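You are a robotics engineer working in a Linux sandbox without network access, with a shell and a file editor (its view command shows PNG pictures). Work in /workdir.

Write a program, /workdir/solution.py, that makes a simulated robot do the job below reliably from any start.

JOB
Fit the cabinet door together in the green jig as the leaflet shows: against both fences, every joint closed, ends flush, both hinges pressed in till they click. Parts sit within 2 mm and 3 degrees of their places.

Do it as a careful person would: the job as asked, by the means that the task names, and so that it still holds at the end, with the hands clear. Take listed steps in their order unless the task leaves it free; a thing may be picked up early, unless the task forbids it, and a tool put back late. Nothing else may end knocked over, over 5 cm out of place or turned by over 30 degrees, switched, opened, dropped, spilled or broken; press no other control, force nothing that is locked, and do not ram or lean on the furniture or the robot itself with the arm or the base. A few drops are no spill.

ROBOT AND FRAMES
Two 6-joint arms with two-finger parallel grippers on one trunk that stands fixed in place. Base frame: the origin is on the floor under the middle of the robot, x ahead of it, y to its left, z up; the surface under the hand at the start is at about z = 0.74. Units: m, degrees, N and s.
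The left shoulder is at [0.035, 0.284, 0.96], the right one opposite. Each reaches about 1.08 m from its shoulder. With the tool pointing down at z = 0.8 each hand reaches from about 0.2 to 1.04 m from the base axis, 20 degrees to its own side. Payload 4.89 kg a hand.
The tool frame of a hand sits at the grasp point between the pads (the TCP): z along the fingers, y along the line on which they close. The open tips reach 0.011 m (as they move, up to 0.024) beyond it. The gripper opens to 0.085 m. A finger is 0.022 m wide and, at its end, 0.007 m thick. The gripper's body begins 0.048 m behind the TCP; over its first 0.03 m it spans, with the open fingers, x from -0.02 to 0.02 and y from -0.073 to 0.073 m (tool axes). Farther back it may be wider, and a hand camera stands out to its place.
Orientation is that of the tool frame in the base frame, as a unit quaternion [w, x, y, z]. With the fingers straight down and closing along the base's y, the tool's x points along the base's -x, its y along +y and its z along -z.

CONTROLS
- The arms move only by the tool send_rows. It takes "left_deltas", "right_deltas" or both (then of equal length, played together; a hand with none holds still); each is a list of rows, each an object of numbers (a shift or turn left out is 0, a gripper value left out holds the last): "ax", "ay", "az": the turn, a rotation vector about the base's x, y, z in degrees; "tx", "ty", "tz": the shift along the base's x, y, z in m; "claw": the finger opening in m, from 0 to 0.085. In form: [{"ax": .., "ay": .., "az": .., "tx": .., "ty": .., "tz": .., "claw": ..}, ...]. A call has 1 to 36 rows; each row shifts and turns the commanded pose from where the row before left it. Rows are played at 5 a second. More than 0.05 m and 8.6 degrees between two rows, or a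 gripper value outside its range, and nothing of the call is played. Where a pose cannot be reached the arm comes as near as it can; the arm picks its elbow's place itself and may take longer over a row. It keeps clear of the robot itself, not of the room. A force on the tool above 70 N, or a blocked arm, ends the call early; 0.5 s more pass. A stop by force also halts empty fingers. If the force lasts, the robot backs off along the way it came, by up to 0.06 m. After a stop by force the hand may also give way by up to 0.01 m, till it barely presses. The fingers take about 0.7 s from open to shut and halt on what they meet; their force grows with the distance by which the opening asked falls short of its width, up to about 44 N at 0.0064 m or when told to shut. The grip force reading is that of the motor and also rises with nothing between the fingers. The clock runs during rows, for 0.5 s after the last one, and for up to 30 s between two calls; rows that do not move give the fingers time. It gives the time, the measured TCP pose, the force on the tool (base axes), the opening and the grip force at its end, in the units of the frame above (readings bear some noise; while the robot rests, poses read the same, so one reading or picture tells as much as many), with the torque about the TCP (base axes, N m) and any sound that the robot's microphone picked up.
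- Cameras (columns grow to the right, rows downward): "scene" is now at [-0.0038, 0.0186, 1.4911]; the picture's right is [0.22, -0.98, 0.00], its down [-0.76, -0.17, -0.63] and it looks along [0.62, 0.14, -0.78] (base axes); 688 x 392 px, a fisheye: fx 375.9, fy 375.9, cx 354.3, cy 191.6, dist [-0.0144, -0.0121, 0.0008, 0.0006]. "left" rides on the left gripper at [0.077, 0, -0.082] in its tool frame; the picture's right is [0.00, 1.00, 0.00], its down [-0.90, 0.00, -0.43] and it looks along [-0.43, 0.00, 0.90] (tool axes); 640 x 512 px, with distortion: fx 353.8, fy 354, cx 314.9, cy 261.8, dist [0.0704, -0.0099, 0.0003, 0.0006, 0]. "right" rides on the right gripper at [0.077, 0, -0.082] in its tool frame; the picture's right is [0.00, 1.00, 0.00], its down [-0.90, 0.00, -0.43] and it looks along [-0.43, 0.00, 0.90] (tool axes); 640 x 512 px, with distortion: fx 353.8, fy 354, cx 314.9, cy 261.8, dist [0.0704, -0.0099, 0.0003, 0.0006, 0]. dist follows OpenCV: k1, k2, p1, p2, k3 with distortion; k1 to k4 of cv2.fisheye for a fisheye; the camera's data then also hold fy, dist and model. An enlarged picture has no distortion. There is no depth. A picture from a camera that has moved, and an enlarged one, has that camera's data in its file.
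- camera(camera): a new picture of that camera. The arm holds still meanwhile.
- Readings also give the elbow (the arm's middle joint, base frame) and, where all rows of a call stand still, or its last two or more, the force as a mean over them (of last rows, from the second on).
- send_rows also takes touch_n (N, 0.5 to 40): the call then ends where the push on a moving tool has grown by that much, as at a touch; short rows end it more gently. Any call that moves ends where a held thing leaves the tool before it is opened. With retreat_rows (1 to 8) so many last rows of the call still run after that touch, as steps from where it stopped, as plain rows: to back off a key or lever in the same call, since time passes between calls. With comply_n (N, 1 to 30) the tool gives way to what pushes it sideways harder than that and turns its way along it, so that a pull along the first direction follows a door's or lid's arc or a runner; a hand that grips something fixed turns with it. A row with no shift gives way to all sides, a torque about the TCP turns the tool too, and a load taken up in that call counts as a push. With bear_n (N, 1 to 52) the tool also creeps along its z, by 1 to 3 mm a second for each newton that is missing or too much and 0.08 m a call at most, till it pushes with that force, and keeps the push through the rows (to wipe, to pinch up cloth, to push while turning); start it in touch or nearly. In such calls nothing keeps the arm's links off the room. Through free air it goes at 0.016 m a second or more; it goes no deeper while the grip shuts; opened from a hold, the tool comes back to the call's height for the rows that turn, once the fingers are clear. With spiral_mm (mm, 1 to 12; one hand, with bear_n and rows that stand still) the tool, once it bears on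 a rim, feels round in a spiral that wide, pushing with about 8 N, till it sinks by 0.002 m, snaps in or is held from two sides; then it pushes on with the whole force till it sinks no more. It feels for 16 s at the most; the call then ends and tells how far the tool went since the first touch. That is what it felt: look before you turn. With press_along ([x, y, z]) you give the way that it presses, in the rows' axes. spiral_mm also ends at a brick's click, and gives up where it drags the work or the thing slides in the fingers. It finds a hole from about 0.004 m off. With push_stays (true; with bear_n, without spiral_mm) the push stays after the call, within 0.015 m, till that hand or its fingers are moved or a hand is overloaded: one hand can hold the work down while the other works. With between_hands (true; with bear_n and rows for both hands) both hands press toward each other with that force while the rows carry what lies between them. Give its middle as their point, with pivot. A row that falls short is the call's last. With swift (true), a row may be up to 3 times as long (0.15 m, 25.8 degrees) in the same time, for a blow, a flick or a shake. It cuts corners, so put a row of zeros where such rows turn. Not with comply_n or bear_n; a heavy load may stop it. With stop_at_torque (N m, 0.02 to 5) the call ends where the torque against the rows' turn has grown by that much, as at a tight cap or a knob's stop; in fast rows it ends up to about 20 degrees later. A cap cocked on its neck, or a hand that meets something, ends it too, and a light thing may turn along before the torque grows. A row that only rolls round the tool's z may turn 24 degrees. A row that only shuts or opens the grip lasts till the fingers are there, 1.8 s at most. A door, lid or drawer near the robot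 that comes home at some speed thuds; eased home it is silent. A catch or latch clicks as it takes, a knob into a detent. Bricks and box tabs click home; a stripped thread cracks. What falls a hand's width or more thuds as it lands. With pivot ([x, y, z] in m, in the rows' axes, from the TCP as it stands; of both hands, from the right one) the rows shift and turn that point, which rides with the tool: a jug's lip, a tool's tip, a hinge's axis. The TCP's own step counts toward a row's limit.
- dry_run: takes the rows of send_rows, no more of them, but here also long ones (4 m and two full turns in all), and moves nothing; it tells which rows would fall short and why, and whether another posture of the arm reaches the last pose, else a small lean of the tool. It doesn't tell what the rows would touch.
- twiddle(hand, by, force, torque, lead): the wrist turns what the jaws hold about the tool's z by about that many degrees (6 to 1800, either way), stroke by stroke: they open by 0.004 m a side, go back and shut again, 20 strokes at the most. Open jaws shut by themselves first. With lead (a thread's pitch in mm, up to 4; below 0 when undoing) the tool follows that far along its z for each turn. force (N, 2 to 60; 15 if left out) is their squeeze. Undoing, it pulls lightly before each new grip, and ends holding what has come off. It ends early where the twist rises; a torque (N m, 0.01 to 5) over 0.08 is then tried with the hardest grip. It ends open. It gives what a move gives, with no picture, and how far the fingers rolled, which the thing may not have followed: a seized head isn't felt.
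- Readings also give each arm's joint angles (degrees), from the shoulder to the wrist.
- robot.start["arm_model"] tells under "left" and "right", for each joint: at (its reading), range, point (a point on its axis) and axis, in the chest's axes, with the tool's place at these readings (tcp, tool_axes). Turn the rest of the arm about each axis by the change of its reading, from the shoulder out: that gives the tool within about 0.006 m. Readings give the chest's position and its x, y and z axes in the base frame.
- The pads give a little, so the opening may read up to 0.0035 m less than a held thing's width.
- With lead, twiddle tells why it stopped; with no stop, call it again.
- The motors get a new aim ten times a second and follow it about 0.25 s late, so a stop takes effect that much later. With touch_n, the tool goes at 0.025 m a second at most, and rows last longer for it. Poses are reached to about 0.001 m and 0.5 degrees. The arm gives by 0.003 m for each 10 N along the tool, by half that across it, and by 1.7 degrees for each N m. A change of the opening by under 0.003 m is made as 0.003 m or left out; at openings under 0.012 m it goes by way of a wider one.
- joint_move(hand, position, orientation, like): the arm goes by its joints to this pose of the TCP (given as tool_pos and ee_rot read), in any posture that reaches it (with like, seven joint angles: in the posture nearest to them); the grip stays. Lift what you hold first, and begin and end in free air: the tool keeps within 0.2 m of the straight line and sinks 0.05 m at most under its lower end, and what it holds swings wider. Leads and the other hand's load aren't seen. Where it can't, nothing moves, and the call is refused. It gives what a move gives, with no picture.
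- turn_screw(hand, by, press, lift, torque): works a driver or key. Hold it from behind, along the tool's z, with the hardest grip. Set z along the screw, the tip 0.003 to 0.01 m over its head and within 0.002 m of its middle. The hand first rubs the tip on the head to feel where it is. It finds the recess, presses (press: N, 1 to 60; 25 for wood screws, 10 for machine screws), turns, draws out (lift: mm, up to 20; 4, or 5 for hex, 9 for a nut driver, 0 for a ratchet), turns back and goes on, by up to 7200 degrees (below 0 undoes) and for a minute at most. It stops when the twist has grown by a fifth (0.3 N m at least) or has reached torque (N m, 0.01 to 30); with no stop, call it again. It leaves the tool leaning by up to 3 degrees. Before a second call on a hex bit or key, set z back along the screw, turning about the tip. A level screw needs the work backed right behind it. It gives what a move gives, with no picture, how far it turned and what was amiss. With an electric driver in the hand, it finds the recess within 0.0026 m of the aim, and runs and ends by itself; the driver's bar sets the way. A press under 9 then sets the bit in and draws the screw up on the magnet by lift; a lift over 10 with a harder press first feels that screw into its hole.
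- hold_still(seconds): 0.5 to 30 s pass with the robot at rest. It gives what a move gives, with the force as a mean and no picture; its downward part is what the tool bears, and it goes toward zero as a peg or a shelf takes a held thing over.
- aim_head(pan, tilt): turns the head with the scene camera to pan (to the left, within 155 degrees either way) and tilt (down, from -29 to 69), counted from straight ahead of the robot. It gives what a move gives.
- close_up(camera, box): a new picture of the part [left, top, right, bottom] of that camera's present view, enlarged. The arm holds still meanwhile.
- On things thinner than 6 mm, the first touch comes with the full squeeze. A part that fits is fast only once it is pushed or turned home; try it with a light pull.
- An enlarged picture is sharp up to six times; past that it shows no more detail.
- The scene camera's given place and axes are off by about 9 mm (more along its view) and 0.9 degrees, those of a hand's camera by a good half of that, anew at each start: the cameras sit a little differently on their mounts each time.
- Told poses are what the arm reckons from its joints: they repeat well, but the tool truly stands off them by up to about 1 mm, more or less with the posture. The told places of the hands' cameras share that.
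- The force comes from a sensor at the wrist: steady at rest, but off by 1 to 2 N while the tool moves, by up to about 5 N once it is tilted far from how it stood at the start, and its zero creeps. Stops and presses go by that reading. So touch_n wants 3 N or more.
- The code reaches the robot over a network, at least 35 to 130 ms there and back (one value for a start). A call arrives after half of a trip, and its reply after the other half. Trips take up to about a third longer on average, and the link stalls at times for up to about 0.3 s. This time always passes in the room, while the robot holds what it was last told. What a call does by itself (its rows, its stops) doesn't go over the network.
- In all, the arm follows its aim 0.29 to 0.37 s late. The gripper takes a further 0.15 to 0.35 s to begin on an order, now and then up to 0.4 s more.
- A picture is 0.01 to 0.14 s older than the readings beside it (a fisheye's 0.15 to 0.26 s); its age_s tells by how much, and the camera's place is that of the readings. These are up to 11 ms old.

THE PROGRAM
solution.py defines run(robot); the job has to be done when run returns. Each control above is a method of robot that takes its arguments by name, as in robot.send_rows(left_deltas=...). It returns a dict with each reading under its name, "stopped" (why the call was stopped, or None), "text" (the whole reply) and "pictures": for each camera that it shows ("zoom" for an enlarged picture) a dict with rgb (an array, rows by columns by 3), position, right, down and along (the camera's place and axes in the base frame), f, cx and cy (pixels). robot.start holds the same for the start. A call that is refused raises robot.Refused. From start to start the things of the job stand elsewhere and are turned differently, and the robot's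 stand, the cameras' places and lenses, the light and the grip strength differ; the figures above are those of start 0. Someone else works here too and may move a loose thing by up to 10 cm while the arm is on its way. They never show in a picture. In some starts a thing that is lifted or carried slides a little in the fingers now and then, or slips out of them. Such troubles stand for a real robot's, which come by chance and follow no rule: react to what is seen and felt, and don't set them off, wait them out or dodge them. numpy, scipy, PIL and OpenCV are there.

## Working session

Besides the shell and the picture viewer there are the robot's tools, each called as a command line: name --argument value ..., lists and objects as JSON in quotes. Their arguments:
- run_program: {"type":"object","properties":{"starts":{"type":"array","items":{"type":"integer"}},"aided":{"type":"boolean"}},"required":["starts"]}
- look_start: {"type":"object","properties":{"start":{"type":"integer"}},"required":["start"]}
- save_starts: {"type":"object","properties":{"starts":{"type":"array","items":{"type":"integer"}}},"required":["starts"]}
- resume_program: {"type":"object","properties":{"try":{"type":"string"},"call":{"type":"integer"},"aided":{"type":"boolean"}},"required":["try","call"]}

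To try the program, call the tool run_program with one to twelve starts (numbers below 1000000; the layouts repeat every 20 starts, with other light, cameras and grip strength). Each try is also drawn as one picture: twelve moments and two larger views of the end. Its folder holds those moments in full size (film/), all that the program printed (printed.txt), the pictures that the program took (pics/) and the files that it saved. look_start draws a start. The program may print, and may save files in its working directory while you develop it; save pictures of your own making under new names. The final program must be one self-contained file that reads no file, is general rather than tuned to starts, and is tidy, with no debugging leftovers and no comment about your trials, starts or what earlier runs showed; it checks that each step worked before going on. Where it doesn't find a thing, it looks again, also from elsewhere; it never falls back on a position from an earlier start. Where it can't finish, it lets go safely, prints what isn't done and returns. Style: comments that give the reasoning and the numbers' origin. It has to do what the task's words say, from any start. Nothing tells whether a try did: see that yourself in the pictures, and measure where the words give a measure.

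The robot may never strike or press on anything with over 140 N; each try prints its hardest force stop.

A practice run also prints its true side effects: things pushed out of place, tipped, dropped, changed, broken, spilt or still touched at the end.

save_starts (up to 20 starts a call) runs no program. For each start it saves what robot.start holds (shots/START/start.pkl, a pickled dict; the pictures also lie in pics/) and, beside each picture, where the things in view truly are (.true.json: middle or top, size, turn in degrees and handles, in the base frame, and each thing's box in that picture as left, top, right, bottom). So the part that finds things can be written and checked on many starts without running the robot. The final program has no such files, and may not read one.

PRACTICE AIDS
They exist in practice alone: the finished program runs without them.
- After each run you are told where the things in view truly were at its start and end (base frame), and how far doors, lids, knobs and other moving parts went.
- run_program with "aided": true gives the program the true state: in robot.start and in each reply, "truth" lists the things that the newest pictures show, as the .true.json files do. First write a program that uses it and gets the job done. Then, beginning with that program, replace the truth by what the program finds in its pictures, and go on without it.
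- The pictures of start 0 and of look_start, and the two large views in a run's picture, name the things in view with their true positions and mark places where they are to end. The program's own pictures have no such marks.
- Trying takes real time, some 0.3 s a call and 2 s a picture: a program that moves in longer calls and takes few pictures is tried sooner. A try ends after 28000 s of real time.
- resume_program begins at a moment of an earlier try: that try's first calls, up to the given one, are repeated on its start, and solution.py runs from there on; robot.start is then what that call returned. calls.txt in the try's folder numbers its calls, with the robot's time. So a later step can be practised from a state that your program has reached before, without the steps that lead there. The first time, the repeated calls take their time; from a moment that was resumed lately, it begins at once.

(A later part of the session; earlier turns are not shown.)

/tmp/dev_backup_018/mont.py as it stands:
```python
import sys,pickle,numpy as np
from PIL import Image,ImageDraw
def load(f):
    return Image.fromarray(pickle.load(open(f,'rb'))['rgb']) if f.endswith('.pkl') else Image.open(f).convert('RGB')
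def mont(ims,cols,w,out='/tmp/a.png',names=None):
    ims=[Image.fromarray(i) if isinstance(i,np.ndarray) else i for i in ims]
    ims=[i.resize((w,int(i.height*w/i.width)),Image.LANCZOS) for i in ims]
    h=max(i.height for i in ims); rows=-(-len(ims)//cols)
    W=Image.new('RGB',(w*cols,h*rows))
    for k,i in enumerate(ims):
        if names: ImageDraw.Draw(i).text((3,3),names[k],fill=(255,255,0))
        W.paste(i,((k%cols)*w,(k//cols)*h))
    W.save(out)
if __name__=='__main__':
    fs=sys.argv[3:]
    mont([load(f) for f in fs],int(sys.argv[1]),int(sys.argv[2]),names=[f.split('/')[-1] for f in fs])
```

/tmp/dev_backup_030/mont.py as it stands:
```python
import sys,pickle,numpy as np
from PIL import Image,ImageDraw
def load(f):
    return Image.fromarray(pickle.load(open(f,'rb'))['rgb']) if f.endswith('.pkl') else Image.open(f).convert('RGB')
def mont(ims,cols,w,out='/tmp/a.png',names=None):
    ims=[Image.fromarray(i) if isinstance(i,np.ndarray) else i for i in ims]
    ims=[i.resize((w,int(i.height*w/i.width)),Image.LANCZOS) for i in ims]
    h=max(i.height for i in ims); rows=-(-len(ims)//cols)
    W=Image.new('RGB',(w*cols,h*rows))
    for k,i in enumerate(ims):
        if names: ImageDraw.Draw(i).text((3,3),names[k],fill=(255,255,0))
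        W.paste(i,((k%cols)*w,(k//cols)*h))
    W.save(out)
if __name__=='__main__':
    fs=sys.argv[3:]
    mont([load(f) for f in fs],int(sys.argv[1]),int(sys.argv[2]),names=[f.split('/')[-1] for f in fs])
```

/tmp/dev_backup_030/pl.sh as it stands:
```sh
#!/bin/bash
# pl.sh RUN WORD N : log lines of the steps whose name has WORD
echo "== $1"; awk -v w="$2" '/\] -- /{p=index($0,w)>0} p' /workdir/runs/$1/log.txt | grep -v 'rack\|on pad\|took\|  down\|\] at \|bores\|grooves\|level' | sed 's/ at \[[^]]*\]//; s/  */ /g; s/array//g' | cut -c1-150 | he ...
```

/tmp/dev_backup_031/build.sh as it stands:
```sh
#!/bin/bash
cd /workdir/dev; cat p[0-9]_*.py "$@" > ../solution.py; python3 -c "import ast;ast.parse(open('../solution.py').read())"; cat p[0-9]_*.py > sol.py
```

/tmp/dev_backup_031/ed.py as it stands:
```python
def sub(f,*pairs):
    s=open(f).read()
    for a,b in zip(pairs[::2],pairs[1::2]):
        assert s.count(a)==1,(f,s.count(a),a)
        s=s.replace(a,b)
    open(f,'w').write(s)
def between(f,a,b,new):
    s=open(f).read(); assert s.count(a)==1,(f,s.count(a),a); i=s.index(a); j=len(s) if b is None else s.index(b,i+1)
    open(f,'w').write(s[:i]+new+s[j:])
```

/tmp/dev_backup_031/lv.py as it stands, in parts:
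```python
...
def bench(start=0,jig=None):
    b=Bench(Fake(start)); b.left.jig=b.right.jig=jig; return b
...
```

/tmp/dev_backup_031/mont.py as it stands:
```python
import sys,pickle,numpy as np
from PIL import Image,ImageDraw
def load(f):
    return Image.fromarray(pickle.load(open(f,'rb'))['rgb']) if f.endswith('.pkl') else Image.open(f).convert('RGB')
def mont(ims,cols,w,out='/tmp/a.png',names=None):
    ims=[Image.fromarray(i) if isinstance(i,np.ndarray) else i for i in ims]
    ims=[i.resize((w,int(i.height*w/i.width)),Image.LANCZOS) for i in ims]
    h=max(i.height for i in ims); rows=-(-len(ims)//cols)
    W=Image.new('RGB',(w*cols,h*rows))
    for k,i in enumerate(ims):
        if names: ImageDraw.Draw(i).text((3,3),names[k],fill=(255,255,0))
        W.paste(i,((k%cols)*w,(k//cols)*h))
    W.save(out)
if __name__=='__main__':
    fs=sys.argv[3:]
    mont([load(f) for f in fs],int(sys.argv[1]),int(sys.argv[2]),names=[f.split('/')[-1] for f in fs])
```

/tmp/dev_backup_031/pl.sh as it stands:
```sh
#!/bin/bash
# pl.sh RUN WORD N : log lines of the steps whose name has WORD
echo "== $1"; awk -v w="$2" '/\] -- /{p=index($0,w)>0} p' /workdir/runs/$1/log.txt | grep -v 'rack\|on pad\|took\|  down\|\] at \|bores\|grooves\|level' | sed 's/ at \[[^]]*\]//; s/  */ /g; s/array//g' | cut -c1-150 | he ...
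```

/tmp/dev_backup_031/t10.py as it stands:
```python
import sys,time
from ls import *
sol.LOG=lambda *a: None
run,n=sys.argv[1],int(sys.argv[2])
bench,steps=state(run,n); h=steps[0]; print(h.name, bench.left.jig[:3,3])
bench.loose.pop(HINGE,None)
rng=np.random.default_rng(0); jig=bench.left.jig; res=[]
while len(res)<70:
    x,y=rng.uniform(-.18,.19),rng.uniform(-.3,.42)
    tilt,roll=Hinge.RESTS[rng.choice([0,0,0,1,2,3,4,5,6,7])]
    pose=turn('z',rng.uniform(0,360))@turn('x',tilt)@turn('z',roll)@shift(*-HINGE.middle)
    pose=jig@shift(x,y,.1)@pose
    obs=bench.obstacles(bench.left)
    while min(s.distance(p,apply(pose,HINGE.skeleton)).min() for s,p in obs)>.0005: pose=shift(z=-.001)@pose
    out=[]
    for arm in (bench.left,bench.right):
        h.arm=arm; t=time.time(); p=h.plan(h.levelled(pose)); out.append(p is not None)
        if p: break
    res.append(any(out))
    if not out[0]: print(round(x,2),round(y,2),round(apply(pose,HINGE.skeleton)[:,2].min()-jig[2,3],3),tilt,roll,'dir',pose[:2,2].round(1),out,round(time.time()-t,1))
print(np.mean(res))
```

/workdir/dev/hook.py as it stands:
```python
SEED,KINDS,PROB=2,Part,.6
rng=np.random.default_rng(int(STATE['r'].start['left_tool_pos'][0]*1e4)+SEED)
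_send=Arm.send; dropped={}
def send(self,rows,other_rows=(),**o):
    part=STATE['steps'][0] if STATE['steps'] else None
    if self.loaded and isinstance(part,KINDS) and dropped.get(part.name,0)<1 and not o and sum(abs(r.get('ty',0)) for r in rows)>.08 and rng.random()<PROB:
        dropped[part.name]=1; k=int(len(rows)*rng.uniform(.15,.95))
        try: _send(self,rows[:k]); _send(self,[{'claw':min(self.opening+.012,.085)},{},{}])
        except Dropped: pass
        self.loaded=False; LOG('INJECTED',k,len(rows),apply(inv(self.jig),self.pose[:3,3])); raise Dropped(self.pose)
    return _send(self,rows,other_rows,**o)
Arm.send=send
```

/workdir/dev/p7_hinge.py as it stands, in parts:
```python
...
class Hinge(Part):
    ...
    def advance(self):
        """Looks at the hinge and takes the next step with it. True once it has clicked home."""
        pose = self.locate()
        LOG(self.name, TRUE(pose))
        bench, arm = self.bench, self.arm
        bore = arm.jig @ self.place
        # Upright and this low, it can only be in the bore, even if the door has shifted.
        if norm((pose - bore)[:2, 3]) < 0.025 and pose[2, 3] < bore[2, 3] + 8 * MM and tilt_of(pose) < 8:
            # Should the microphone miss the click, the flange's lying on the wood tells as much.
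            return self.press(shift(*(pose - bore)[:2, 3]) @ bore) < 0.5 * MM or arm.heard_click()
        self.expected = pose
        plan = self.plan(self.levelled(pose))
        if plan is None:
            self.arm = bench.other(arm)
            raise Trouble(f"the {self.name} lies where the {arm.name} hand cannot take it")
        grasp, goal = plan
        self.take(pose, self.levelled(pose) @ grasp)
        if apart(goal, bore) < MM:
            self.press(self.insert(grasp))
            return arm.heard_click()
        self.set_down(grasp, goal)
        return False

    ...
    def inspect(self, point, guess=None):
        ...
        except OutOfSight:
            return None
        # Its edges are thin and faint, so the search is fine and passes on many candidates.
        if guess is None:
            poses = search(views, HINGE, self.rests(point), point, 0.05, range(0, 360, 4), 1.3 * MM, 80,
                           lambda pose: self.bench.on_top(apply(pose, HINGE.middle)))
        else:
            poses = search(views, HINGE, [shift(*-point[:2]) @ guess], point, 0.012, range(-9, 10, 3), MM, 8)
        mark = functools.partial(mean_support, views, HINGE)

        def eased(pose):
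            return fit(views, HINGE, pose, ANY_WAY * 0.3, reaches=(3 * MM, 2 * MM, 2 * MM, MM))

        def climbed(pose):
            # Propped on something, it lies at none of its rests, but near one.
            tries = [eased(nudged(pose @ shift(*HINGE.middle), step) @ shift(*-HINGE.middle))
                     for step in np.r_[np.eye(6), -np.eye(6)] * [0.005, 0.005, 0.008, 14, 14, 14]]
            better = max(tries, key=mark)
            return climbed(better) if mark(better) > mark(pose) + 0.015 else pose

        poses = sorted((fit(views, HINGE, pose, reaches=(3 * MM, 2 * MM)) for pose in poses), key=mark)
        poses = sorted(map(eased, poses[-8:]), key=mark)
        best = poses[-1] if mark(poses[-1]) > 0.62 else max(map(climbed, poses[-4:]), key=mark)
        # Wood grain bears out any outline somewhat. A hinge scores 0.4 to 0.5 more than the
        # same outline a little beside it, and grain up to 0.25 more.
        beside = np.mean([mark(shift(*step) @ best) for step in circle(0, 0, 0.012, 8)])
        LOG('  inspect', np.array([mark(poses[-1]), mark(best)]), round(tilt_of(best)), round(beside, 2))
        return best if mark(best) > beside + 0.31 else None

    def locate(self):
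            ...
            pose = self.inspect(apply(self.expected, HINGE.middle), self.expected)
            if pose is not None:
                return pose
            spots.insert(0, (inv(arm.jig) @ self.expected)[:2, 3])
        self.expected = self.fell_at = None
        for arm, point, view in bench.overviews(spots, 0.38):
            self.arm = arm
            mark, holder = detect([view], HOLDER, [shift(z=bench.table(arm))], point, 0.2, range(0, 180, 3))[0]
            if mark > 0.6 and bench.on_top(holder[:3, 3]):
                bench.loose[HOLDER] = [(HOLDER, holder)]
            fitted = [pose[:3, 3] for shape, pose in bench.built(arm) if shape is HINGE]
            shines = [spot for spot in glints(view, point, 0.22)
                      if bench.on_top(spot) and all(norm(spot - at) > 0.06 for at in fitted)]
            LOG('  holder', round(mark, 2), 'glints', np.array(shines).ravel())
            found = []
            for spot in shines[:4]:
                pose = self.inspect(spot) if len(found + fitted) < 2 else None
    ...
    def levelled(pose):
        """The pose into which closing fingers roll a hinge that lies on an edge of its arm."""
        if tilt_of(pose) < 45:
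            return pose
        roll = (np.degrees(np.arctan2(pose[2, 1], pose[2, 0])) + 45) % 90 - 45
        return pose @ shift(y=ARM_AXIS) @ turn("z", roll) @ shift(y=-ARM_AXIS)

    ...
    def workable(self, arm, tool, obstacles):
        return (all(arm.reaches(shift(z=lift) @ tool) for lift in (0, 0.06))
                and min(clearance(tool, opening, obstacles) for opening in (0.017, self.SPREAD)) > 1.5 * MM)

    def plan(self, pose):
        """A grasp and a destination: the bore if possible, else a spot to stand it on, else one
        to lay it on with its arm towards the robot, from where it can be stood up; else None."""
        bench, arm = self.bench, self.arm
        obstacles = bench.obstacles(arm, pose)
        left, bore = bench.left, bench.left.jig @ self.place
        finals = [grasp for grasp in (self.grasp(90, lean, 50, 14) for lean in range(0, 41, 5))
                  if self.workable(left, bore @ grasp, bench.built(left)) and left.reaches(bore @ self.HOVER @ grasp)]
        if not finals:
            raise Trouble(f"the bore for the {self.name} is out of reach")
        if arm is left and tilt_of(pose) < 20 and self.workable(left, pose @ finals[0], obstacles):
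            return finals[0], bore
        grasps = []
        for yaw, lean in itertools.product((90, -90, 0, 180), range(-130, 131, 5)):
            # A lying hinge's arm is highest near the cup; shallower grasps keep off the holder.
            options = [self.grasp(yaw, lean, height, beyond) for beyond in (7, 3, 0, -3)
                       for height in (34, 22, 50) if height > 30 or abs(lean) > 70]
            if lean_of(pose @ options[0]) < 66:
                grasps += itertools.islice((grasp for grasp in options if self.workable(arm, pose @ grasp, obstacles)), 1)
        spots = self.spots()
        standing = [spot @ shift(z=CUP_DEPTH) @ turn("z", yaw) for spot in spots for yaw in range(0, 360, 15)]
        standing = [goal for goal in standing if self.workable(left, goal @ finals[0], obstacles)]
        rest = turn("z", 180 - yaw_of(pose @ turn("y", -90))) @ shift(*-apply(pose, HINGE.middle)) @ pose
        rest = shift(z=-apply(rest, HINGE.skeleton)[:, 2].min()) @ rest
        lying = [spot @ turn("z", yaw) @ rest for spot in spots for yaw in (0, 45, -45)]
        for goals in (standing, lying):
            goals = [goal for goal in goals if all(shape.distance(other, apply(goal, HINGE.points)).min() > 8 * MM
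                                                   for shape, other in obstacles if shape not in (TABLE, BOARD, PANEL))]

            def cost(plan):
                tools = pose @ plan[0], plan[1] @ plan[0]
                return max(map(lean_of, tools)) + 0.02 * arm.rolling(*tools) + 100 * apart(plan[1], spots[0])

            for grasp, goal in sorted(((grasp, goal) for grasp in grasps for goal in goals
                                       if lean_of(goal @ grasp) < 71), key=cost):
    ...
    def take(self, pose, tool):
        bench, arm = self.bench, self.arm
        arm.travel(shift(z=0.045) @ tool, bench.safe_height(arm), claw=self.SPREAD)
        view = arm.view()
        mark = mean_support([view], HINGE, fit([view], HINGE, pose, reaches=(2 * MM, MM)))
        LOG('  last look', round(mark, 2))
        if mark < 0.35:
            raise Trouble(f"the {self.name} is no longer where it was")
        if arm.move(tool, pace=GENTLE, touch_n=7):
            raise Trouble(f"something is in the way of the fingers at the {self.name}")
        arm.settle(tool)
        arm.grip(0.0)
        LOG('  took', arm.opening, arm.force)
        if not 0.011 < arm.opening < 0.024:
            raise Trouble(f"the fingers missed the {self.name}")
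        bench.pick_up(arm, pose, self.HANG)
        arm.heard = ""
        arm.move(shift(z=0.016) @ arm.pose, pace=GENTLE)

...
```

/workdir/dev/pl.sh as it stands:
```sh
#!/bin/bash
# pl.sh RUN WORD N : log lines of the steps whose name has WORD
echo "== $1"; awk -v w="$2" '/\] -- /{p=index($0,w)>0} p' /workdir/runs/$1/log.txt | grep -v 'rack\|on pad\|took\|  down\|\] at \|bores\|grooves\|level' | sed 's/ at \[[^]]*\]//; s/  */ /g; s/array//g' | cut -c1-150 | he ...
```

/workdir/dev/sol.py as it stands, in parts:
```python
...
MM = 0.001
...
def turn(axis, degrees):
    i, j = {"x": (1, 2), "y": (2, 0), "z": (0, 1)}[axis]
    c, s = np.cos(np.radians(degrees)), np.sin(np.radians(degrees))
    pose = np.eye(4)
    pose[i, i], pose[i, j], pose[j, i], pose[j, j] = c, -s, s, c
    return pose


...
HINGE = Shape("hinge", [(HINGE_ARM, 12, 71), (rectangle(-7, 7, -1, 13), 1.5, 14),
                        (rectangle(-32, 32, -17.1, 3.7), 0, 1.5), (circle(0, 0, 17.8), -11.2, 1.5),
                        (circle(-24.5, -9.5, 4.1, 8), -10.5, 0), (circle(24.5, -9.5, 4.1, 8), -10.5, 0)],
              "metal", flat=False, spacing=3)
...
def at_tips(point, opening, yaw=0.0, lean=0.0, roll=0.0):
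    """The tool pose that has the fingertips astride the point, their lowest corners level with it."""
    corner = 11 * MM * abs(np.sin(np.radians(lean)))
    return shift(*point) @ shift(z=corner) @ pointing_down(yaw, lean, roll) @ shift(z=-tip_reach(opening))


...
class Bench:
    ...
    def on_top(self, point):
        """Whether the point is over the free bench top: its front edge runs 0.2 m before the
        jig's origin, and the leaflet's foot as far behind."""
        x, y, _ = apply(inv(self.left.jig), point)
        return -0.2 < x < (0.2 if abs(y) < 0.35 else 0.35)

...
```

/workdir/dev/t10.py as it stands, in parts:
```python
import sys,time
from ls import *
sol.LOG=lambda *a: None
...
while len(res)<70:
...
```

View /tmp/a.png

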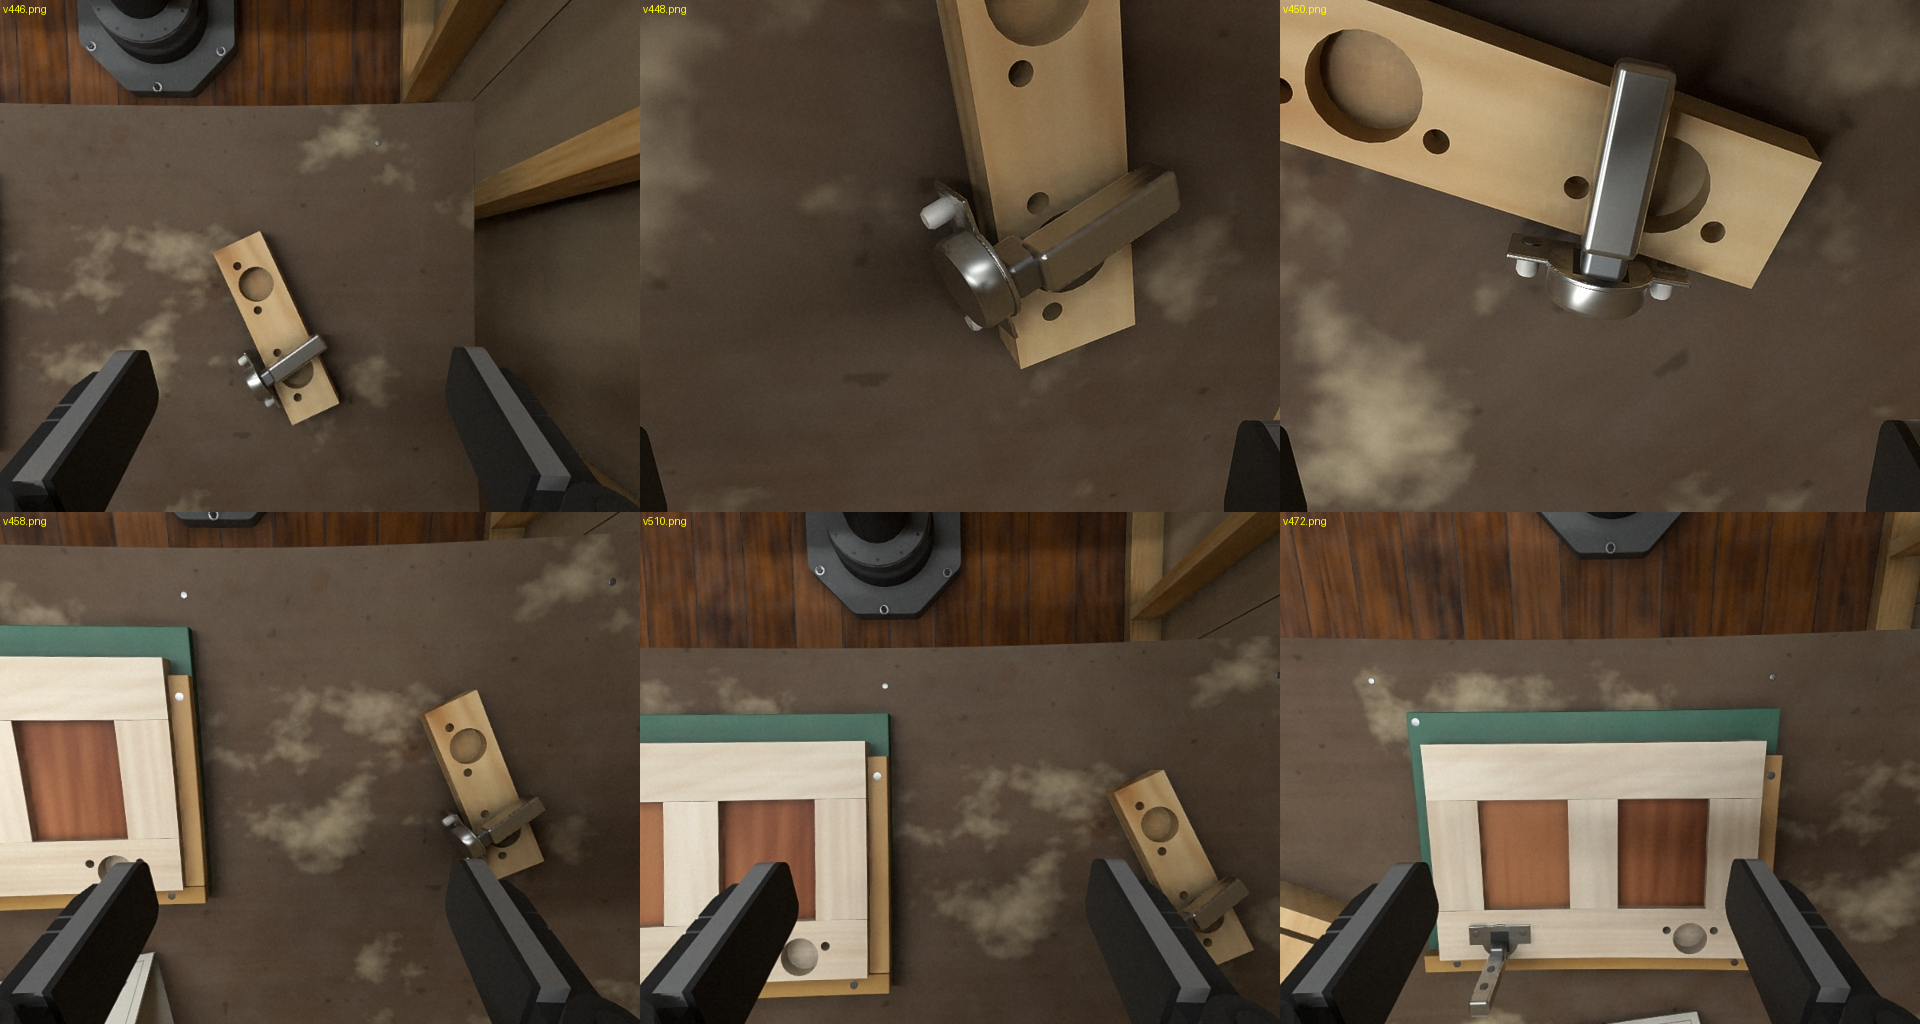

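```bash
cd /workdir/dev; cat > q.py <<'EOF'
from ed import *
sub('p7_hinge.py','''        mark = functools.partial(mean_support, views, HINGE)
''','''        if not poses:
            return None
        mark = functools.partial(mean_support, views, HINGE)
''')
sub('h4.py','out=[];','out=[""];')
EOF
python3 q.py; ./build.sh d_run.py; timeout 570 python3 h4.py '03[12]*' 0.38 70
```

```text
031_start16 404 was 0.45 0.14 |   inspect [0.45 0.45] 113 0.14 | none [] -> False False 7s
031_start16 408 was 0.39 0.18 |   inspect [0.39 0.4 ] 109 0.18 | none [] -> False False 8s
031_start16 472 was 0.43 0.23 |  | none [] -> False False 3s
031_start9 503 was 0.42 0.2 |   inspect [0.2  0.29] 115 0.12 | none [] -> False False 6s
031_start9 560 was 0.43 0.19 |   inspect [0.2  0.29] 113 0.12 | none [] -> False False 6s
031_start9 580 was 0.5 0.26 |  | none [] -> False False 3s
031_start9 584 was 0.4 0.23 |  | none [] -> False False 3s
031_start9 588 was 0.54 0.21 |  | none [] -> False False 3s
032_start13 450 was 0.5 0.27 |   inspect [0.49 0.71] 100 0.26 | HINGE 100 -> True (np.float64(0.2), 100) 5s
032_start13 456 was 0.53 0.27 |   inspect [0.52 0.71] 101 0.27 | HINGE 100 -> True (np.float64(0.6), 101) 5s
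032_start13 462 was 0.5 0.27 |   inspect [0.49 0.74] 100 0.26 | HINGE 100 -> True (np.float64(0.5), 100) 5s
032_start13 466 was 0.39 0.11 |   inspect [0.41 0.43] 110 0.12 | none [] -> False False 8s
032_start13 470 was 0.35 0.11 |   inspect [0.35 0.38] 14 0.11 | none [] -> False False 8s
032_start13 476 was 0.37 0.14 |   inspect [0.37 0.37] 1 0.14 | none [] -> False False 8s
032_start13 480 was 0.37 0.19 |   inspect [0.37 0.37] 88 0.19 | none [] -> False False 4s
032_start13 484 was 0.36 0.16 |   inspect [0.36 0.36] 109 0.17 | none [] -> False False 7s
032_start13 491 was 0.32 0.09 |   inspect [0.32 0.32] 90 0.09 | none [] -> False False 8s
032_start13 495 was 0.32 0.08 |   inspect [0.32 0.34] 117 0.06 | none [] -> False False 8s
032_start13 501 was 0.31 0.15 |   inspect [0.29 0.3 ] 111 0.13 | none [] -> False False 8s
032_start13 505 was 0.32 0.14 |   inspect [0.32 0.32] 90 0.14 | none [] -> False False 4s
032_start13 514 was 0.35 0.13 |   inspect [0.33 0.38] 12 0.13 | none [] -> False False 7s
032_start13 518 was 0.37 0.1 |   inspect [0.36 0.38] 13 0.11 | none [] -> False False 8s
032_start13 522 was 0.19 0.14 |   inspect [0.2 0.2] 108 0.15 | none [] -> False False 4s
032_start13 526 was 0.44 0.15 |   inspect [0.44 0.46] 92 0.15 | none [] -> False False 4s
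032_start13 532 was 0.49 0.27 |   inspect [0.54 0.72] 102 0.26 | HINGE 100 -> True (np.float64(0.7), 102) 5s
032_start13 536 was 0.38 0.11 |   inspect [0.34 0.34] 1 0.12 | none [] -> False False 7s
032_start13 540 was 0.34 0.11 |   inspect [0.35 0.35] 1 0.11 | none [] -> False False 7s
032_start13 547 was 0.26 0.14 |   inspect [0.28 0.29] 92 0.11 | none [] -> False False 4s
032_start13 556 was 0.47 0.26 |   inspect [0.51 0.71] 101 0.26 | HINGE 100 -> True (np.float64(0.2), 101) 4s
032_start13 562 was 0.49 0.28 |   inspect [0.49 0.69] 100 0.27 | HINGE 100 -> True (np.float64(0.3), 100) 4s
032_start13 568 was 0.53 0.27 |   inspect [0.48 0.72] 102 0.25 | HINGE 100 -> True (np.float64(0.6), 102) 4s
032_start13 574 was 0.47 0.27 |   inspect [0.48 0.66] 103 0.26 | HINGE 100 -> True (np.float64(3.8), 103) 4s
032_start13 578 was 0.37 0.12 |   inspect [0.38 0.39] 112 0.13 | none [] -> False False 8s
032_start13 582 was 0.37 0.11 |   inspect [0.37 0.39] 13 0.11 | none [] -> False False 8s
032_start13 588 was 0.36 0.14 |   inspect [0.36 0.36] 1 0.14 | none [] -> False False 7s
032_start13 592 was 0.35 0.19 |   inspect [0.35 0.35] 90 0.18 | none [] -> False False 4s
032_start13 596 was 0.39 0.16 |   inspect [0.39 0.39] 109 0.16 | none [] -> False False 7s
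032_start13 603 was 0.32 0.09 |   inspect [0.32 0.32] 90 0.09 | none [] -> False False 7s
032_start13 609 was 0.32 0.12 |   inspect [0.31 0.31] 109 0.14 | none [] -> False False 7s
032_start13 613 was 0.32 0.13 |   inspect [0.32 0.33] 90 0.14 | none [] -> False False 4s
032_start13 622 was 0.33 0.14 |   inspect [0.34 0.37] 12 0.13 | none [] -> False False 8s
032_start13 626 was 0.36 0.11 |   inspect [0.36 0.38] 91 0.17 | none [] -> False False 7s
032_start13 630 was 0.21 0.17 |   inspect [0.21 0.24] 121 0.19 | none [] -> False False 4s
032_start13 634 was 0.38 0.18 |   inspect [0.38 0.38] 90 0.18 | none [] -> False False 4s
032_start13 640 was 0.56 0.26 |   inspect [0.48 0.72] 102 0.26 | HINGE 100 -> True (np.float64(0.4), 102) 5s
032_start13 644 was 0.33 0.16 |   inspect [0.34 0.34] 1 0.14 | none [] -> False False 7s
032_start13 648 was 0.35 0.11 |   inspect [0.36 0.36] 0 0.11 | none [] -> False False 7s
032_start13 655 was 0.29 0.16 |   inspect [0.27 0.29] 92 0.12 | none [] -> False False 4s
032_start13 664 was 0.55 0.26 |   inspect [0.51 0.69] 103 0.25 | HINGE 100 -> True (np.float64(0.4), 103) 5s
032_start13 670 was 0.5 0.27 |   inspect [0.49 0.73] 103 0.26 | HINGE 100 -> True (np.float64(0.5), 103) 5s
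032_start16 458 was 0.38 0.18 |   inspect [0.38 0.4 ] 110 0.18 | none [] -> False False 7s
032_start9 448 was 0.49 0.22 |   inspect [0.34 0.52] 114 0.23 | HINGE 116 -> False False 4s
032_start9 454 was 0.51 0.23 |   inspect [0.51 0.71] 115 0.22 | HINGE 116 -> True (np.float64(2.1), 115) 5s
032_start9 460 was 0.32 0.1 |   inspect [0.32 0.35] 111 0.11 | none [] -> False False 8s
032_start9 464 was 0.33 0.14 |   inspect [0.33 0.33] 89 0.14 | none [] -> False False 8s
032_start9 468 was 0.56 0.22 |   inspect [0.56 0.72] 114 0.23 | HINGE 116 -> True (np.float64(2.1), 114) 5s
```

```bash
cd /workdir/dev; grep -h "holder" ../runs/0[23]*/log.txt | awk '{print $4}' | sort -n | uniq -c | awk '{printf "%s:%s ",$2,$1}'; echo; grep -h -B1 "hinge at" ../runs/0[23]*/log.txt | grep "inspect \[0" | sed 's/.*inspect \[//; s/\].*//' | awk '{m=0;for(i=1;i<=NF;i++)if($i>m)m=$i; print m}' | sort -n | uniq -c | awk '{printf "%s:%s ",$2,$1}'; cat > q.py <<'EOF'
from ed import *
sub('p7_hinge.py','''        # Wood grain bears out any outline somewhat. A hinge scores 0.4 to 0.5 more than the
        # same outline a little beside it, and grain up to 0.25 more.
''','''        # Wood grain bears out any outline somewhat, by up to 0.45. A hinge scores about 0.7,
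        # which is 0.4 to 0.5 more than the same outline a little beside it.
''','mark(best) > beside + 0.31','mark(best) > max(0.5, beside + 0.31)','if mark > 0.6 and bench.on_top(holder','if mark > 0.72 and bench.on_top(holder')
s=open('hook_drop.txt').read().replace("dropped.get(part.name,0)<1","dropped.get(part.name,0)<globals().get('MANY',1)").replace("dropped[part.name]=1;","dropped[part.name]=dropped.get(part.name,0)+1;")
open('hook_drop.txt','w').write(s)
EOF
python3 q.py; ./build.sh d_run.py; cat res.sh; grep -m1 -e "-- first hinge" ../runs/032_*/log.txt; (echo "SEED,KINDS,PROB,MANY=3,Hinge,.85,4; del STATE['steps'][2:]"; cat hook_drop.txt) > hook.py; ./res.sh 032_start13 354
```

```text
0.41:2 0.44:1 0.45:1 0.46:5 0.47:4 0.48:17 0.49:1 0.62:1 0.63:2 0.64:4 0.65:13 0.68:1 0.69:1 0.7:1 0.71:2 0.78:1 0.8:1 0.82:1 0.83:1 0.84:2 0.85:4 0.86:20 0.87:6 0.88:5 0.89:9 0.9:18 0.91:10 0.92:5 0.93:17 0.94:25 0.95:9 0.96:7 
0.31:1 0.32:1 0.33:3 0.34:1 0.35:3 0.36:2 0.37:1 0.38:2 0.39:2 0.4:1 0.42:1 0.53:1 0.54:3 0.55:4 0.56:10 0.57:3 0.58:2 0.59:1 0.6:1 0.62:2 0.63:1 0.64:1 0.65:6 0.66:12 0.67:10 0.68:7 0.69:19 0.7:13 0.71:15 0.72:9 0.73:10 0.74:9 0.75:6 0.76:6 0.77:2 0.78:3 #!/bin/bash
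echo "$1 $2" > /workdir/dev/resume.txt; /workdir/dev/build.sh d_run.py
../runs/032_start13/log.txt:[354 597s] -- first hinge
../runs/032_start16/log.txt:[410 720s] -- first hinge
../runs/032_start2/log.txt:[417 719s] -- first hinge
../runs/032_start9/log.txt:[374 645s] -- first hinge
```

resume_program --try "032_start13" --call 354 --aided true

```text
start 13: the program ran to its end; ended at 923 s after 137 calls; force stops 0; side effects: none; picture: runs/033_start13/film.png
truly, at the start (base frame, m): bored stile middle [0.778, 0.209, 0.749], turned -6.0 degrees; plain stile middle [0.798, 0.304, 0.749], turned 2.0 degrees; end rail middle [0.683, -0.402, 0.749], turned -102.0 degrees; middle rail middle [0.689, -0.292, 0.749], turned -101.0 degrees; end rail middle [0.777, -0.529, 0.749], turned 67.0 degrees; door panel middle [0.847, -0.369, 0.801], turned -90.0 degrees; door panel middle [0.911, -0.397, 0.801], turned -90.0 degrees; press-in hinge middle [0.72, 0.467, 0.749], turned 125.0 degrees; press-in hinge middle [0.867, 0.518, 0.749], turned 40.0 degrees; panel holder middle [0.879, -0.383, 0.757], turned -114.0 degrees
truly, at the end (base frame, m): bored stile middle [0.862, -0.05, 0.761], turned -90.0 degrees; plain stile middle [0.688, -0.05, 0.761], turned -90.0 degrees; end rail middle [0.775, 0.09, 0.761], turned -90.0 degrees; middle rail middle [0.775, -0.051, 0.761], turned -90.0 degrees; end rail middle [0.775, -0.19, 0.761], turned 90.0 degrees; door panel middle [0.777, 0.02, 0.761], turned -90.0 degrees; door panel middle [0.775, -0.12, 0.761], turned -90.0 degrees; press-in hinge middle [0.72, 0.467, 0.749], turned 125.0 degrees; press-in hinge middle [0.792, 0.371, 0.76], turned -50.0 degrees; hinge holder middle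 [0.79, 0.424, 0.751], turned 23.0 degrees
first hinge: a part slipped out of the fingers
first hinge: a part slipped out of the fingers
first hinge: the first hinge lies where the left hand cannot take it
first hinge: the first hinge lies where the right hand cannot take it
first hinge: the first hinge lies where the left hand cannot take it
first hinge: the first hinge lies where the right hand cannot take it
first hinge: the first hinge lies where the left hand cannot take it
first hinge: the first hinge lies where the right hand cannot take it
first hinge: the first hinge lies where the left hand cannot take it
first hinge: the first hinge lies where the right hand cannot take it
first hinge: the first hinge lies where the left hand cannot take it
first hinge: the first hinge lies where the right hand cannot take it
first hinge: the first hinge lies where the left hand cannot take it
first hinge: the first hinge lies where the right hand cannot take it
first hinge: the first hinge lies where the left hand cannot take it
first hinge: the first hinge lies where the right hand cannot take it
first hinge: the first hinge lies where the left hand cannot take it
first hinge: the first hinge lies where the right hand cannot take it
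first hinge: the first hinge lies where the left hand cannot take it
first hinge: the first hinge lies where the right hand cannot take it
the first hinge could not be fitted
```

```bash
cd /workdir/dev; ./pl.sh 033_start13 hinge 32 | cut -c1-170; R=../runs/033_start13; python3 mont.py 3 600 $(ls $R/v*.png | sed -n '13,15p'); grep -h -B1 "hinge at" ../runs/0[23]*/log.txt | grep -A1 "inspect \[0.5" | cut -c1-160 | head -24
```

```text
== 033_start13
[354 597s] -- first hinge
[356 601s] holder 0.93 glints [0.85 0.54 0.75 0.7 0.45 0.75]
[360 607s] inspect [0.74 0.74] 110 0.23
[364 618s] inspect [0.77 0.77] 110 0.22
[364 618s] first hinge yaw 40.1 tilt 110.3 err [-0.35 0.1 1. ] true yaw 40.0 tilt 110
[364 618s] plan 110 0 0 -45
[366 625s] last look 0.78
[372 636s] INJECTED 6 19 [0.06 0.5 0.11]
[372 636s] TROUBLE a part slipped out of the fingers
[372 636s] -- first hinge
[377 644s] holder 0.85 glints [0.83 0.45 0.75 0.7 0.45 0.75]
[381 649s] inspect [0.5 0.66] 97 0.26
[385 660s] inspect [0.75 0.75] 110 0.22
[385 660s] first hinge yaw 22.4 tilt 97.1 err [ 0.72 -0.8 0.64] true yaw 24.0 tilt 101
[385 660s] plan 0 47 50 30
[387 670s] last look 0.63
[392 679s] INJECTED 4 26 [0.08 0.45 0.12]
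[392 679s] TROUBLE a part slipped out of the fingers
[392 679s] -- first hinge
[397 688s] holder 0.93 glints [0.79 0.37 0.75 0.69 0.45 0.75]
[401 693s] inspect [0.75 0.75] 91 0.24
[405 703s] inspect [0.74 0.74] 110 0.22
[405 703s] first hinge yaw -50.1 tilt 90.7 err [-0.11 0.15 -0.92] true yaw -50.0 tilt 90
[405 703s] TROUBLE the first hinge lies where the left hand cannot take it
[405 703s] -- first hinge
[410 720s] inspect [0.74 0.74] 90 0.18
[410 720s] first hinge yaw -50.1 tilt 90.0 err [-0.28 -0.71 0.13] true yaw -50.0 tilt 90
[410 720s] TROUBLE the first hinge lies where the right hand cannot take it
[410 720s] -- first hinge
[415 731s] inspect [0.75 0.75] 90 0.24
[415 731s] first hinge yaw -49.9 tilt 90.0 err [ 0.27 0.22 -1.12] true yaw -50.0 tilt 90
[415 731s] TROUBLE the first hinge lies where the left hand cannot take it
[300 528s]   inspect [0.56 0.47 0.51 0.48 0.43] [111, 90, 110, 110, 93]
[300 528s] first hinge at [720.77 555.54 750.47] yaw -73.0 tilt 110.5
--
[318 562s]   inspect [0.56 0.51 0.45 0.42 0.43] [111, 111, 91, 93, 90]
[318 562s] first hinge at [718.34 554.82 749.94] yaw -73.7 tilt 110.3
--
[373 667s]   inspect [0.55 0.57 0.54 0.51 0.51] [109, 109, 0, 1, 0]
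[373 667s] second hinge at [408.39 238.77 761.83] yaw -1.9 tilt 108.9
--
[409 734s]   inspect [0.55 0.55 0.55 0.56 0.54] [109, 1, 109, 1, 109]
[409 734s] second hinge at [418.37 222.72 793.93] yaw 89.9 tilt 0.9
--
[448 808s]   inspect [0.56 0.55 0.56 0.54 0.53] [1, 1, 109, 109, 0]
[448 808s] second hinge at [418.32 225.45 794.41] yaw 89.7 tilt 1.3
--
[487 877s]   inspect [0.52 0.54 0.52 0.52 0.5 ] [109, 1, 0, 1, 109]
[487 877s] second hinge at [423.01 235.94 781.65] yaw 90.1 tilt 1.5
--
[526 947s]   inspect [0.55 0.55 0.53 0.54 0.54] [0, 109, 109, 109, 0]
[526 947s] second hinge at [419.36 236.52 791.97] yaw 89.7 tilt 0.4
--
[565 1016s]   inspect [0.56 0.52 0.52 0.51 0.49] [1, 109, 1, 1, 1]
[565 1016s] second hinge at [422.45 235.16 782.11] yaw 89.8 tilt 1.1
--
```

View /tmp/a.png

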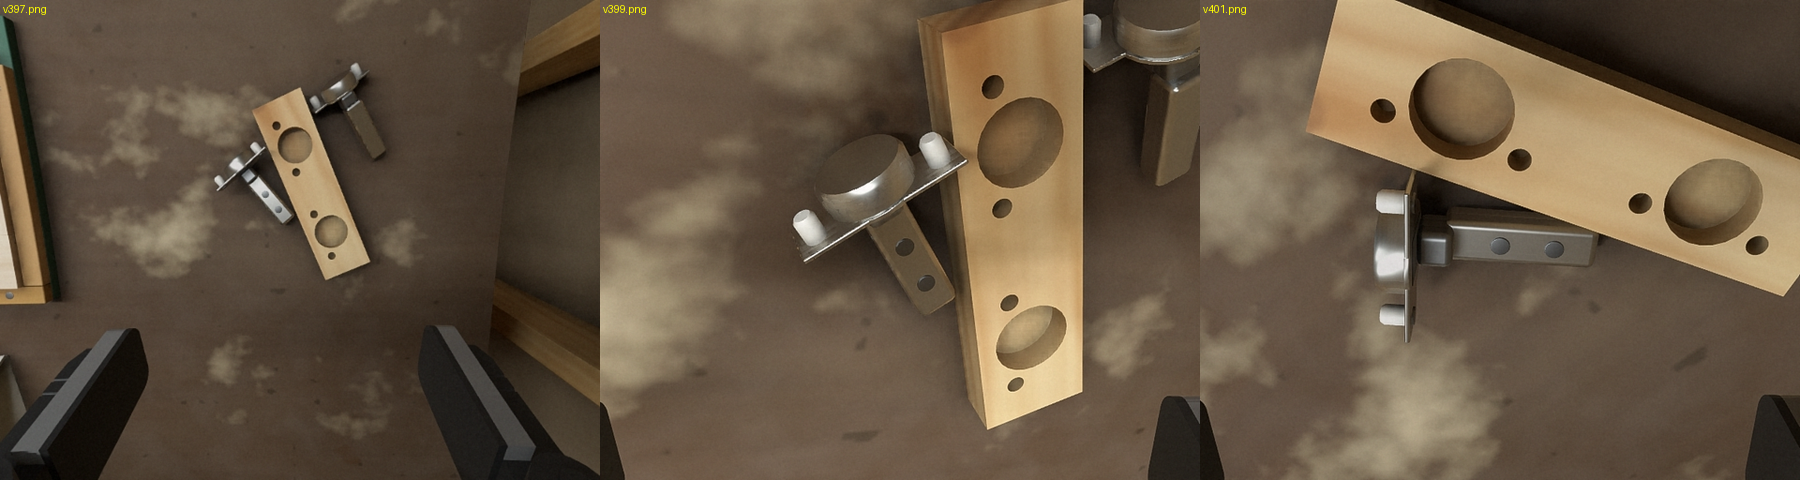

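```bash
cd /workdir/dev; cat > q.py <<'EOF'
from ed import *
sub('p7_hinge.py','plan = self.plan(self.levelled(pose))','plan = self.plan(pose)','''    def plan(self, pose):''','''    def plan(self, seen):''','''        bench, arm = self.bench, self.arm
        obstacles = bench.obstacles(arm, pose)
''','''        bench, arm, pose = self.bench, self.arm, self.levelled(seen)
        obstacles = bench.obstacles(arm, pose)
''','''        spots = self.spots()
''','''        # Where its arm lies tight against something, the cup can still be pinched by its faces.
        by_cup = [inv(pose) @ seen @ turn("z", around) @ turn("x", 90) @ at_tips([0, -5 * MM, 5 * MM], 0.013, yaw)
                  for around in range(-90, 91, 15) for yaw in (0, 180)]
        by_cup = [grasp for grasp in by_cup if self.workable(arm, pose @ grasp, obstacles)]
        spots = self.spots()
''','''        for goals in (standing, lying):
''','''        for grasps, goals in ((by_arm, standing), (by_arm, lying), (by_cup, lying)):
''','''        grasps = []
''','''        by_arm = []
''','grasps += itertools.islice','by_arm += itertools.islice','0.011 < arm.opening','0.009 < arm.opening')
sub('t10.py','h.plan(h.levelled(pose))','h.plan(pose)')
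EOF
python3 q.py; ./res.sh 033_start13 392
```

```text
(no output)
```

resume_program --try "033_start13" --call 392 --aided true

```text
start 13: the program ran to its end; ended at 1201 s after 270 calls; force stops 0; side effects: none; picture: runs/034_start13/film.png
truly, at the start (base frame, m): bored stile middle [0.778, 0.209, 0.749], turned -6.0 degrees; plain stile middle [0.798, 0.304, 0.749], turned 2.0 degrees; end rail middle [0.683, -0.402, 0.749], turned -102.0 degrees; middle rail middle [0.689, -0.292, 0.749], turned -101.0 degrees; end rail middle [0.777, -0.529, 0.749], turned 67.0 degrees; door panel middle [0.847, -0.369, 0.801], turned -90.0 degrees; door panel middle [0.911, -0.397, 0.801], turned -90.0 degrees; press-in hinge middle [0.72, 0.467, 0.749], turned 125.0 degrees; press-in hinge middle [0.867, 0.518, 0.749], turned 40.0 degrees; panel holder middle [0.879, -0.383, 0.757], turned -114.0 degrees
truly, at the end (base frame, m): bored stile middle [0.862, -0.05, 0.761], turned -90.0 degrees; plain stile middle [0.688, -0.05, 0.761], turned -90.0 degrees; end rail middle [0.775, 0.09, 0.761], turned -90.0 degrees; middle rail middle [0.775, -0.051, 0.761], turned -90.0 degrees; end rail middle [0.775, -0.19, 0.761], turned 90.0 degrees; door panel middle [0.777, 0.02, 0.761], turned -90.0 degrees; door panel middle [0.775, -0.12, 0.761], turned -90.0 degrees; press-in hinge middle [0.869, -0.15, 0.802], turned -90.0 degrees; press-in hinge middle [0.869, 0.05, 0.802], turned -90.0 degrees; hinge holder middle [0.79, 0.427, 0.751], turned 25.0 degrees
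first hinge: a part slipped out of the fingers
first hinge: a part slipped out of the fingers
first hinge: a part slipped out of the fingers
first hinge: a part slipped out of the fingers
second hinge: a part slipped out of the fingers
second hinge: a part slipped out of the fingers
second hinge: a part slipped out of the fingers
second hinge: a part slipped out of the fingers
```

```bash
cd /workdir/dev; ./pl.sh 034_start13 hinge 120 | grep -v -e "last look" -e holder -e TROUBLE -e "-- " | cut -c1-130; ./res.sh 032_start9 374
```

```text
== 034_start13
[399 690s] inspect [0.75 0.75] 91 0.25
[403 700s] inspect [0.73 0.73] 109 0.22
[403 700s] first hinge yaw -50.1 tilt 90.8 err [-0.09 -0.02 -1.15] true yaw -50.0 tilt 90
[403 700s] plan 91 1 1 45
[411 720s] INJECTED 7 20 [-0.01 0.35 0.11]
[420 732s] inspect [0.76 0.76] 91 0.24
[424 743s] inspect [0.75 0.75] 109 0.22
[424 743s] first hinge yaw -28.2 tilt 91.0 err [-0.5 0.02 -1.74] true yaw -28.0 tilt 90
[424 743s] plan 0 36 55 -45
[433 765s] KEY heard thud
[433 765s] INJECTED 3 21 [0.04 0.4 0.12]
[442 778s] inspect [0.73 0.73] 109 0.21
[446 787s] inspect [0.76 0.76] 110 0.23
[446 787s] first hinge yaw 113.3 tilt 109.0 err [-0.53 0.07 1.79] true yaw 113.0 tilt 110
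[446 787s] plan 109 1 1 -135
[453 805s] INJECTED 7 22 [0.04 0.4 0.11]
[462 817s] inspect [0.72 0.72] 110 0.22
[466 826s] inspect [0.76 0.76] 110 0.23
[466 826s] first hinge yaw 125.1 tilt 109.7 err [-0.38 -0.12 1.38] true yaw 125.0 tilt 110
[466 826s] plan 110 0 0 -135
[475 847s] INJECTED 13 20 [-0.05 0.33 0.11]
[484 861s] inspect [0.7 0.7] 91 0.25
[488 870s] inspect [0.76 0.76] 110 0.23
[488 870s] first hinge yaw 26.9 tilt 90.9 err [ 0.57 -0.01 -1.16] true yaw 27.0 tilt 90
[488 870s] plan 0 41 50 -15
[502 904s] inspect [0.71 0.71] 1 0.22
[502 904s] first hinge yaw -15.3 tilt 0.6 err [-0.11 0.2 0.41] true yaw -15.0 tilt 0
[511 921s] in hand [-0.25 0.73 -0.11 0.35 0.03 -0.23] 0.7 bore [0.94 1.04] 0.87
[517 931s] sank 8.9 rim 3.8 [ 0.08 -0.24 -12.68 0.11 -0.13 -0.12]
[525 944s] KEY heard snap
[525 944s] pressed [-0.16 -0.15 0.03] [-4.8 4.8 32.8] snap
[526 945s] STOPPED stopped in row 4 (left hand): the held thing left the tool; the commanded pose is now the measured one
[534 958s] inspect [0.76 0.76] 111 0.23
[534 958s] second hinge yaw 172.9 tilt 110.6 err [ 0.28 -0.81 0.95] true yaw 174.0 tilt 110
[534 958s] plan 111 1 1 -135
[543 978s] INJECTED 10 15 [-0.03 0.29 0.11]
[552 990s] inspect [0.68 0.68] 90 0.25
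[552 990s] second hinge yaw 14.9 tilt 90.5 err [ 0.53 0.07 -1.35] true yaw 15.0 tilt 90
[552 990s] plan 0 40 50 -15
[568 1027s] inspect [0.7 0.7] 0 0.22
[568 1027s] second hinge yaw -15.4 tilt 0.4 err [0.34 0.31 1.09] true yaw -15.0 tilt 0
[577 1044s] INJECTED 5 13 [0.01 0.23 0.11]
[586 1057s] inspect [0.74 0.74] 0 0.22
[586 1057s] second hinge yaw -35.7 tilt 0.1 err [0.76 0.37 1.13] true yaw -36.0 tilt 0
[595 1075s] INJECTED 1 11 [0.01 0.23 0.09]
[604 1088s] inspect [0.73 0.73] 0 0.22
[604 1088s] second hinge yaw -34.6 tilt 0.2 err [0.33 0.08 1.11] true yaw -34.0 tilt 0
[611 1105s] INJECTED 5 11 [0.05 0.19 0.11]
[620 1117s] inspect [0.68 0.68] 91 0.23
[620 1117s] second hinge yaw 5.9 tilt 91.0 err [ 0.22 0.43 -1.33] true yaw 6.0 tilt 90
[620 1117s] plan 0 41 50 -30
[636 1155s] inspect [0.7 0.7] 1 0.21
[636 1155s] second hinge yaw -30.2 tilt 1.0 err [0.1 0.04 1.38] true yaw -30.0 tilt 0
[644 1170s] in hand [ 0.92 0.71 -1.69 0.15 -1.35 -0.14] 0.68 bore [0.39 0.84] 0.95
[648 1178s] sank 9.4 rim 3.1 [ -0.2 0.15 -12.55 -0.12 -0.16 0.01]
[656 1190s] KEY heard snap
[656 1190s] pressed [ 0.8 -0.45 -0.27] [-10.3 5.3 38.6] snap
[657 1192s] STOPPED stopped in row 4 (left hand): the held thing left the tool; the commanded pose is now the measured one
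[658 1193s] DONE
```

resume_program --try "032_start9" --call 374 --aided true

```text
start 9: the program ran to its end; ended at 1110 s after 227 calls; force stops 0; side effects: none; picture: runs/035_start9/film.png
truly, at the start (base frame, m): bored stile middle [0.837, 0.333, 0.749], turned 1.0 degrees; plain stile middle [0.872, 0.442, 0.749], turned 1.0 degrees; end rail middle [0.799, -0.219, 0.749], turned -21.0 degrees; middle rail middle [0.641, -0.121, 0.749], turned 4.0 degrees; end rail middle [0.71, -0.384, 0.749], turned -17.0 degrees; door panel middle [0.939, -0.245, 0.801], turned 0.0 degrees; door panel middle [1.009, -0.239, 0.801], turned 0.0 degrees; press-in hinge middle [0.705, 0.511, 0.749], turned 23.0 degrees; press-in hinge middle [0.842, 0.612, 0.749], turned 62.0 degrees; panel holder middle [0.974, -0.242, 0.757], turned -85.0 degrees; hinge holder middle [0.82, 0.53, 0.751], turned 0.0 degrees
truly, at the end (base frame, m): bored stile middle [0.912, 0.099, 0.761], turned -90.0 degrees; plain stile middle [0.738, 0.1, 0.761], turned -90.0 degrees; end rail middle [0.825, 0.24, 0.761], turned -90.0 degrees; middle rail middle [0.825, 0.1, 0.761], turned 90.0 degrees; end rail middle [0.825, -0.041, 0.761], turned 90.0 degrees; door panel middle [0.825, 0.17, 0.761], turned -90.0 degrees; door panel middle [0.825, 0.029, 0.761], turned -91.0 degrees; press-in hinge middle [0.919, -0.001, 0.802], turned -90.0 degrees; press-in hinge middle [0.919, 0.199, 0.802], turned -90.0 degrees; hinge holder middle [0.82, 0.53, 0.751], turned 0.0 degrees
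second hinge: a part slipped out of the fingers
second hinge: a part slipped out of the fingers
second hinge: a part slipped out of the fingers
second hinge: a part slipped out of the fingers
```

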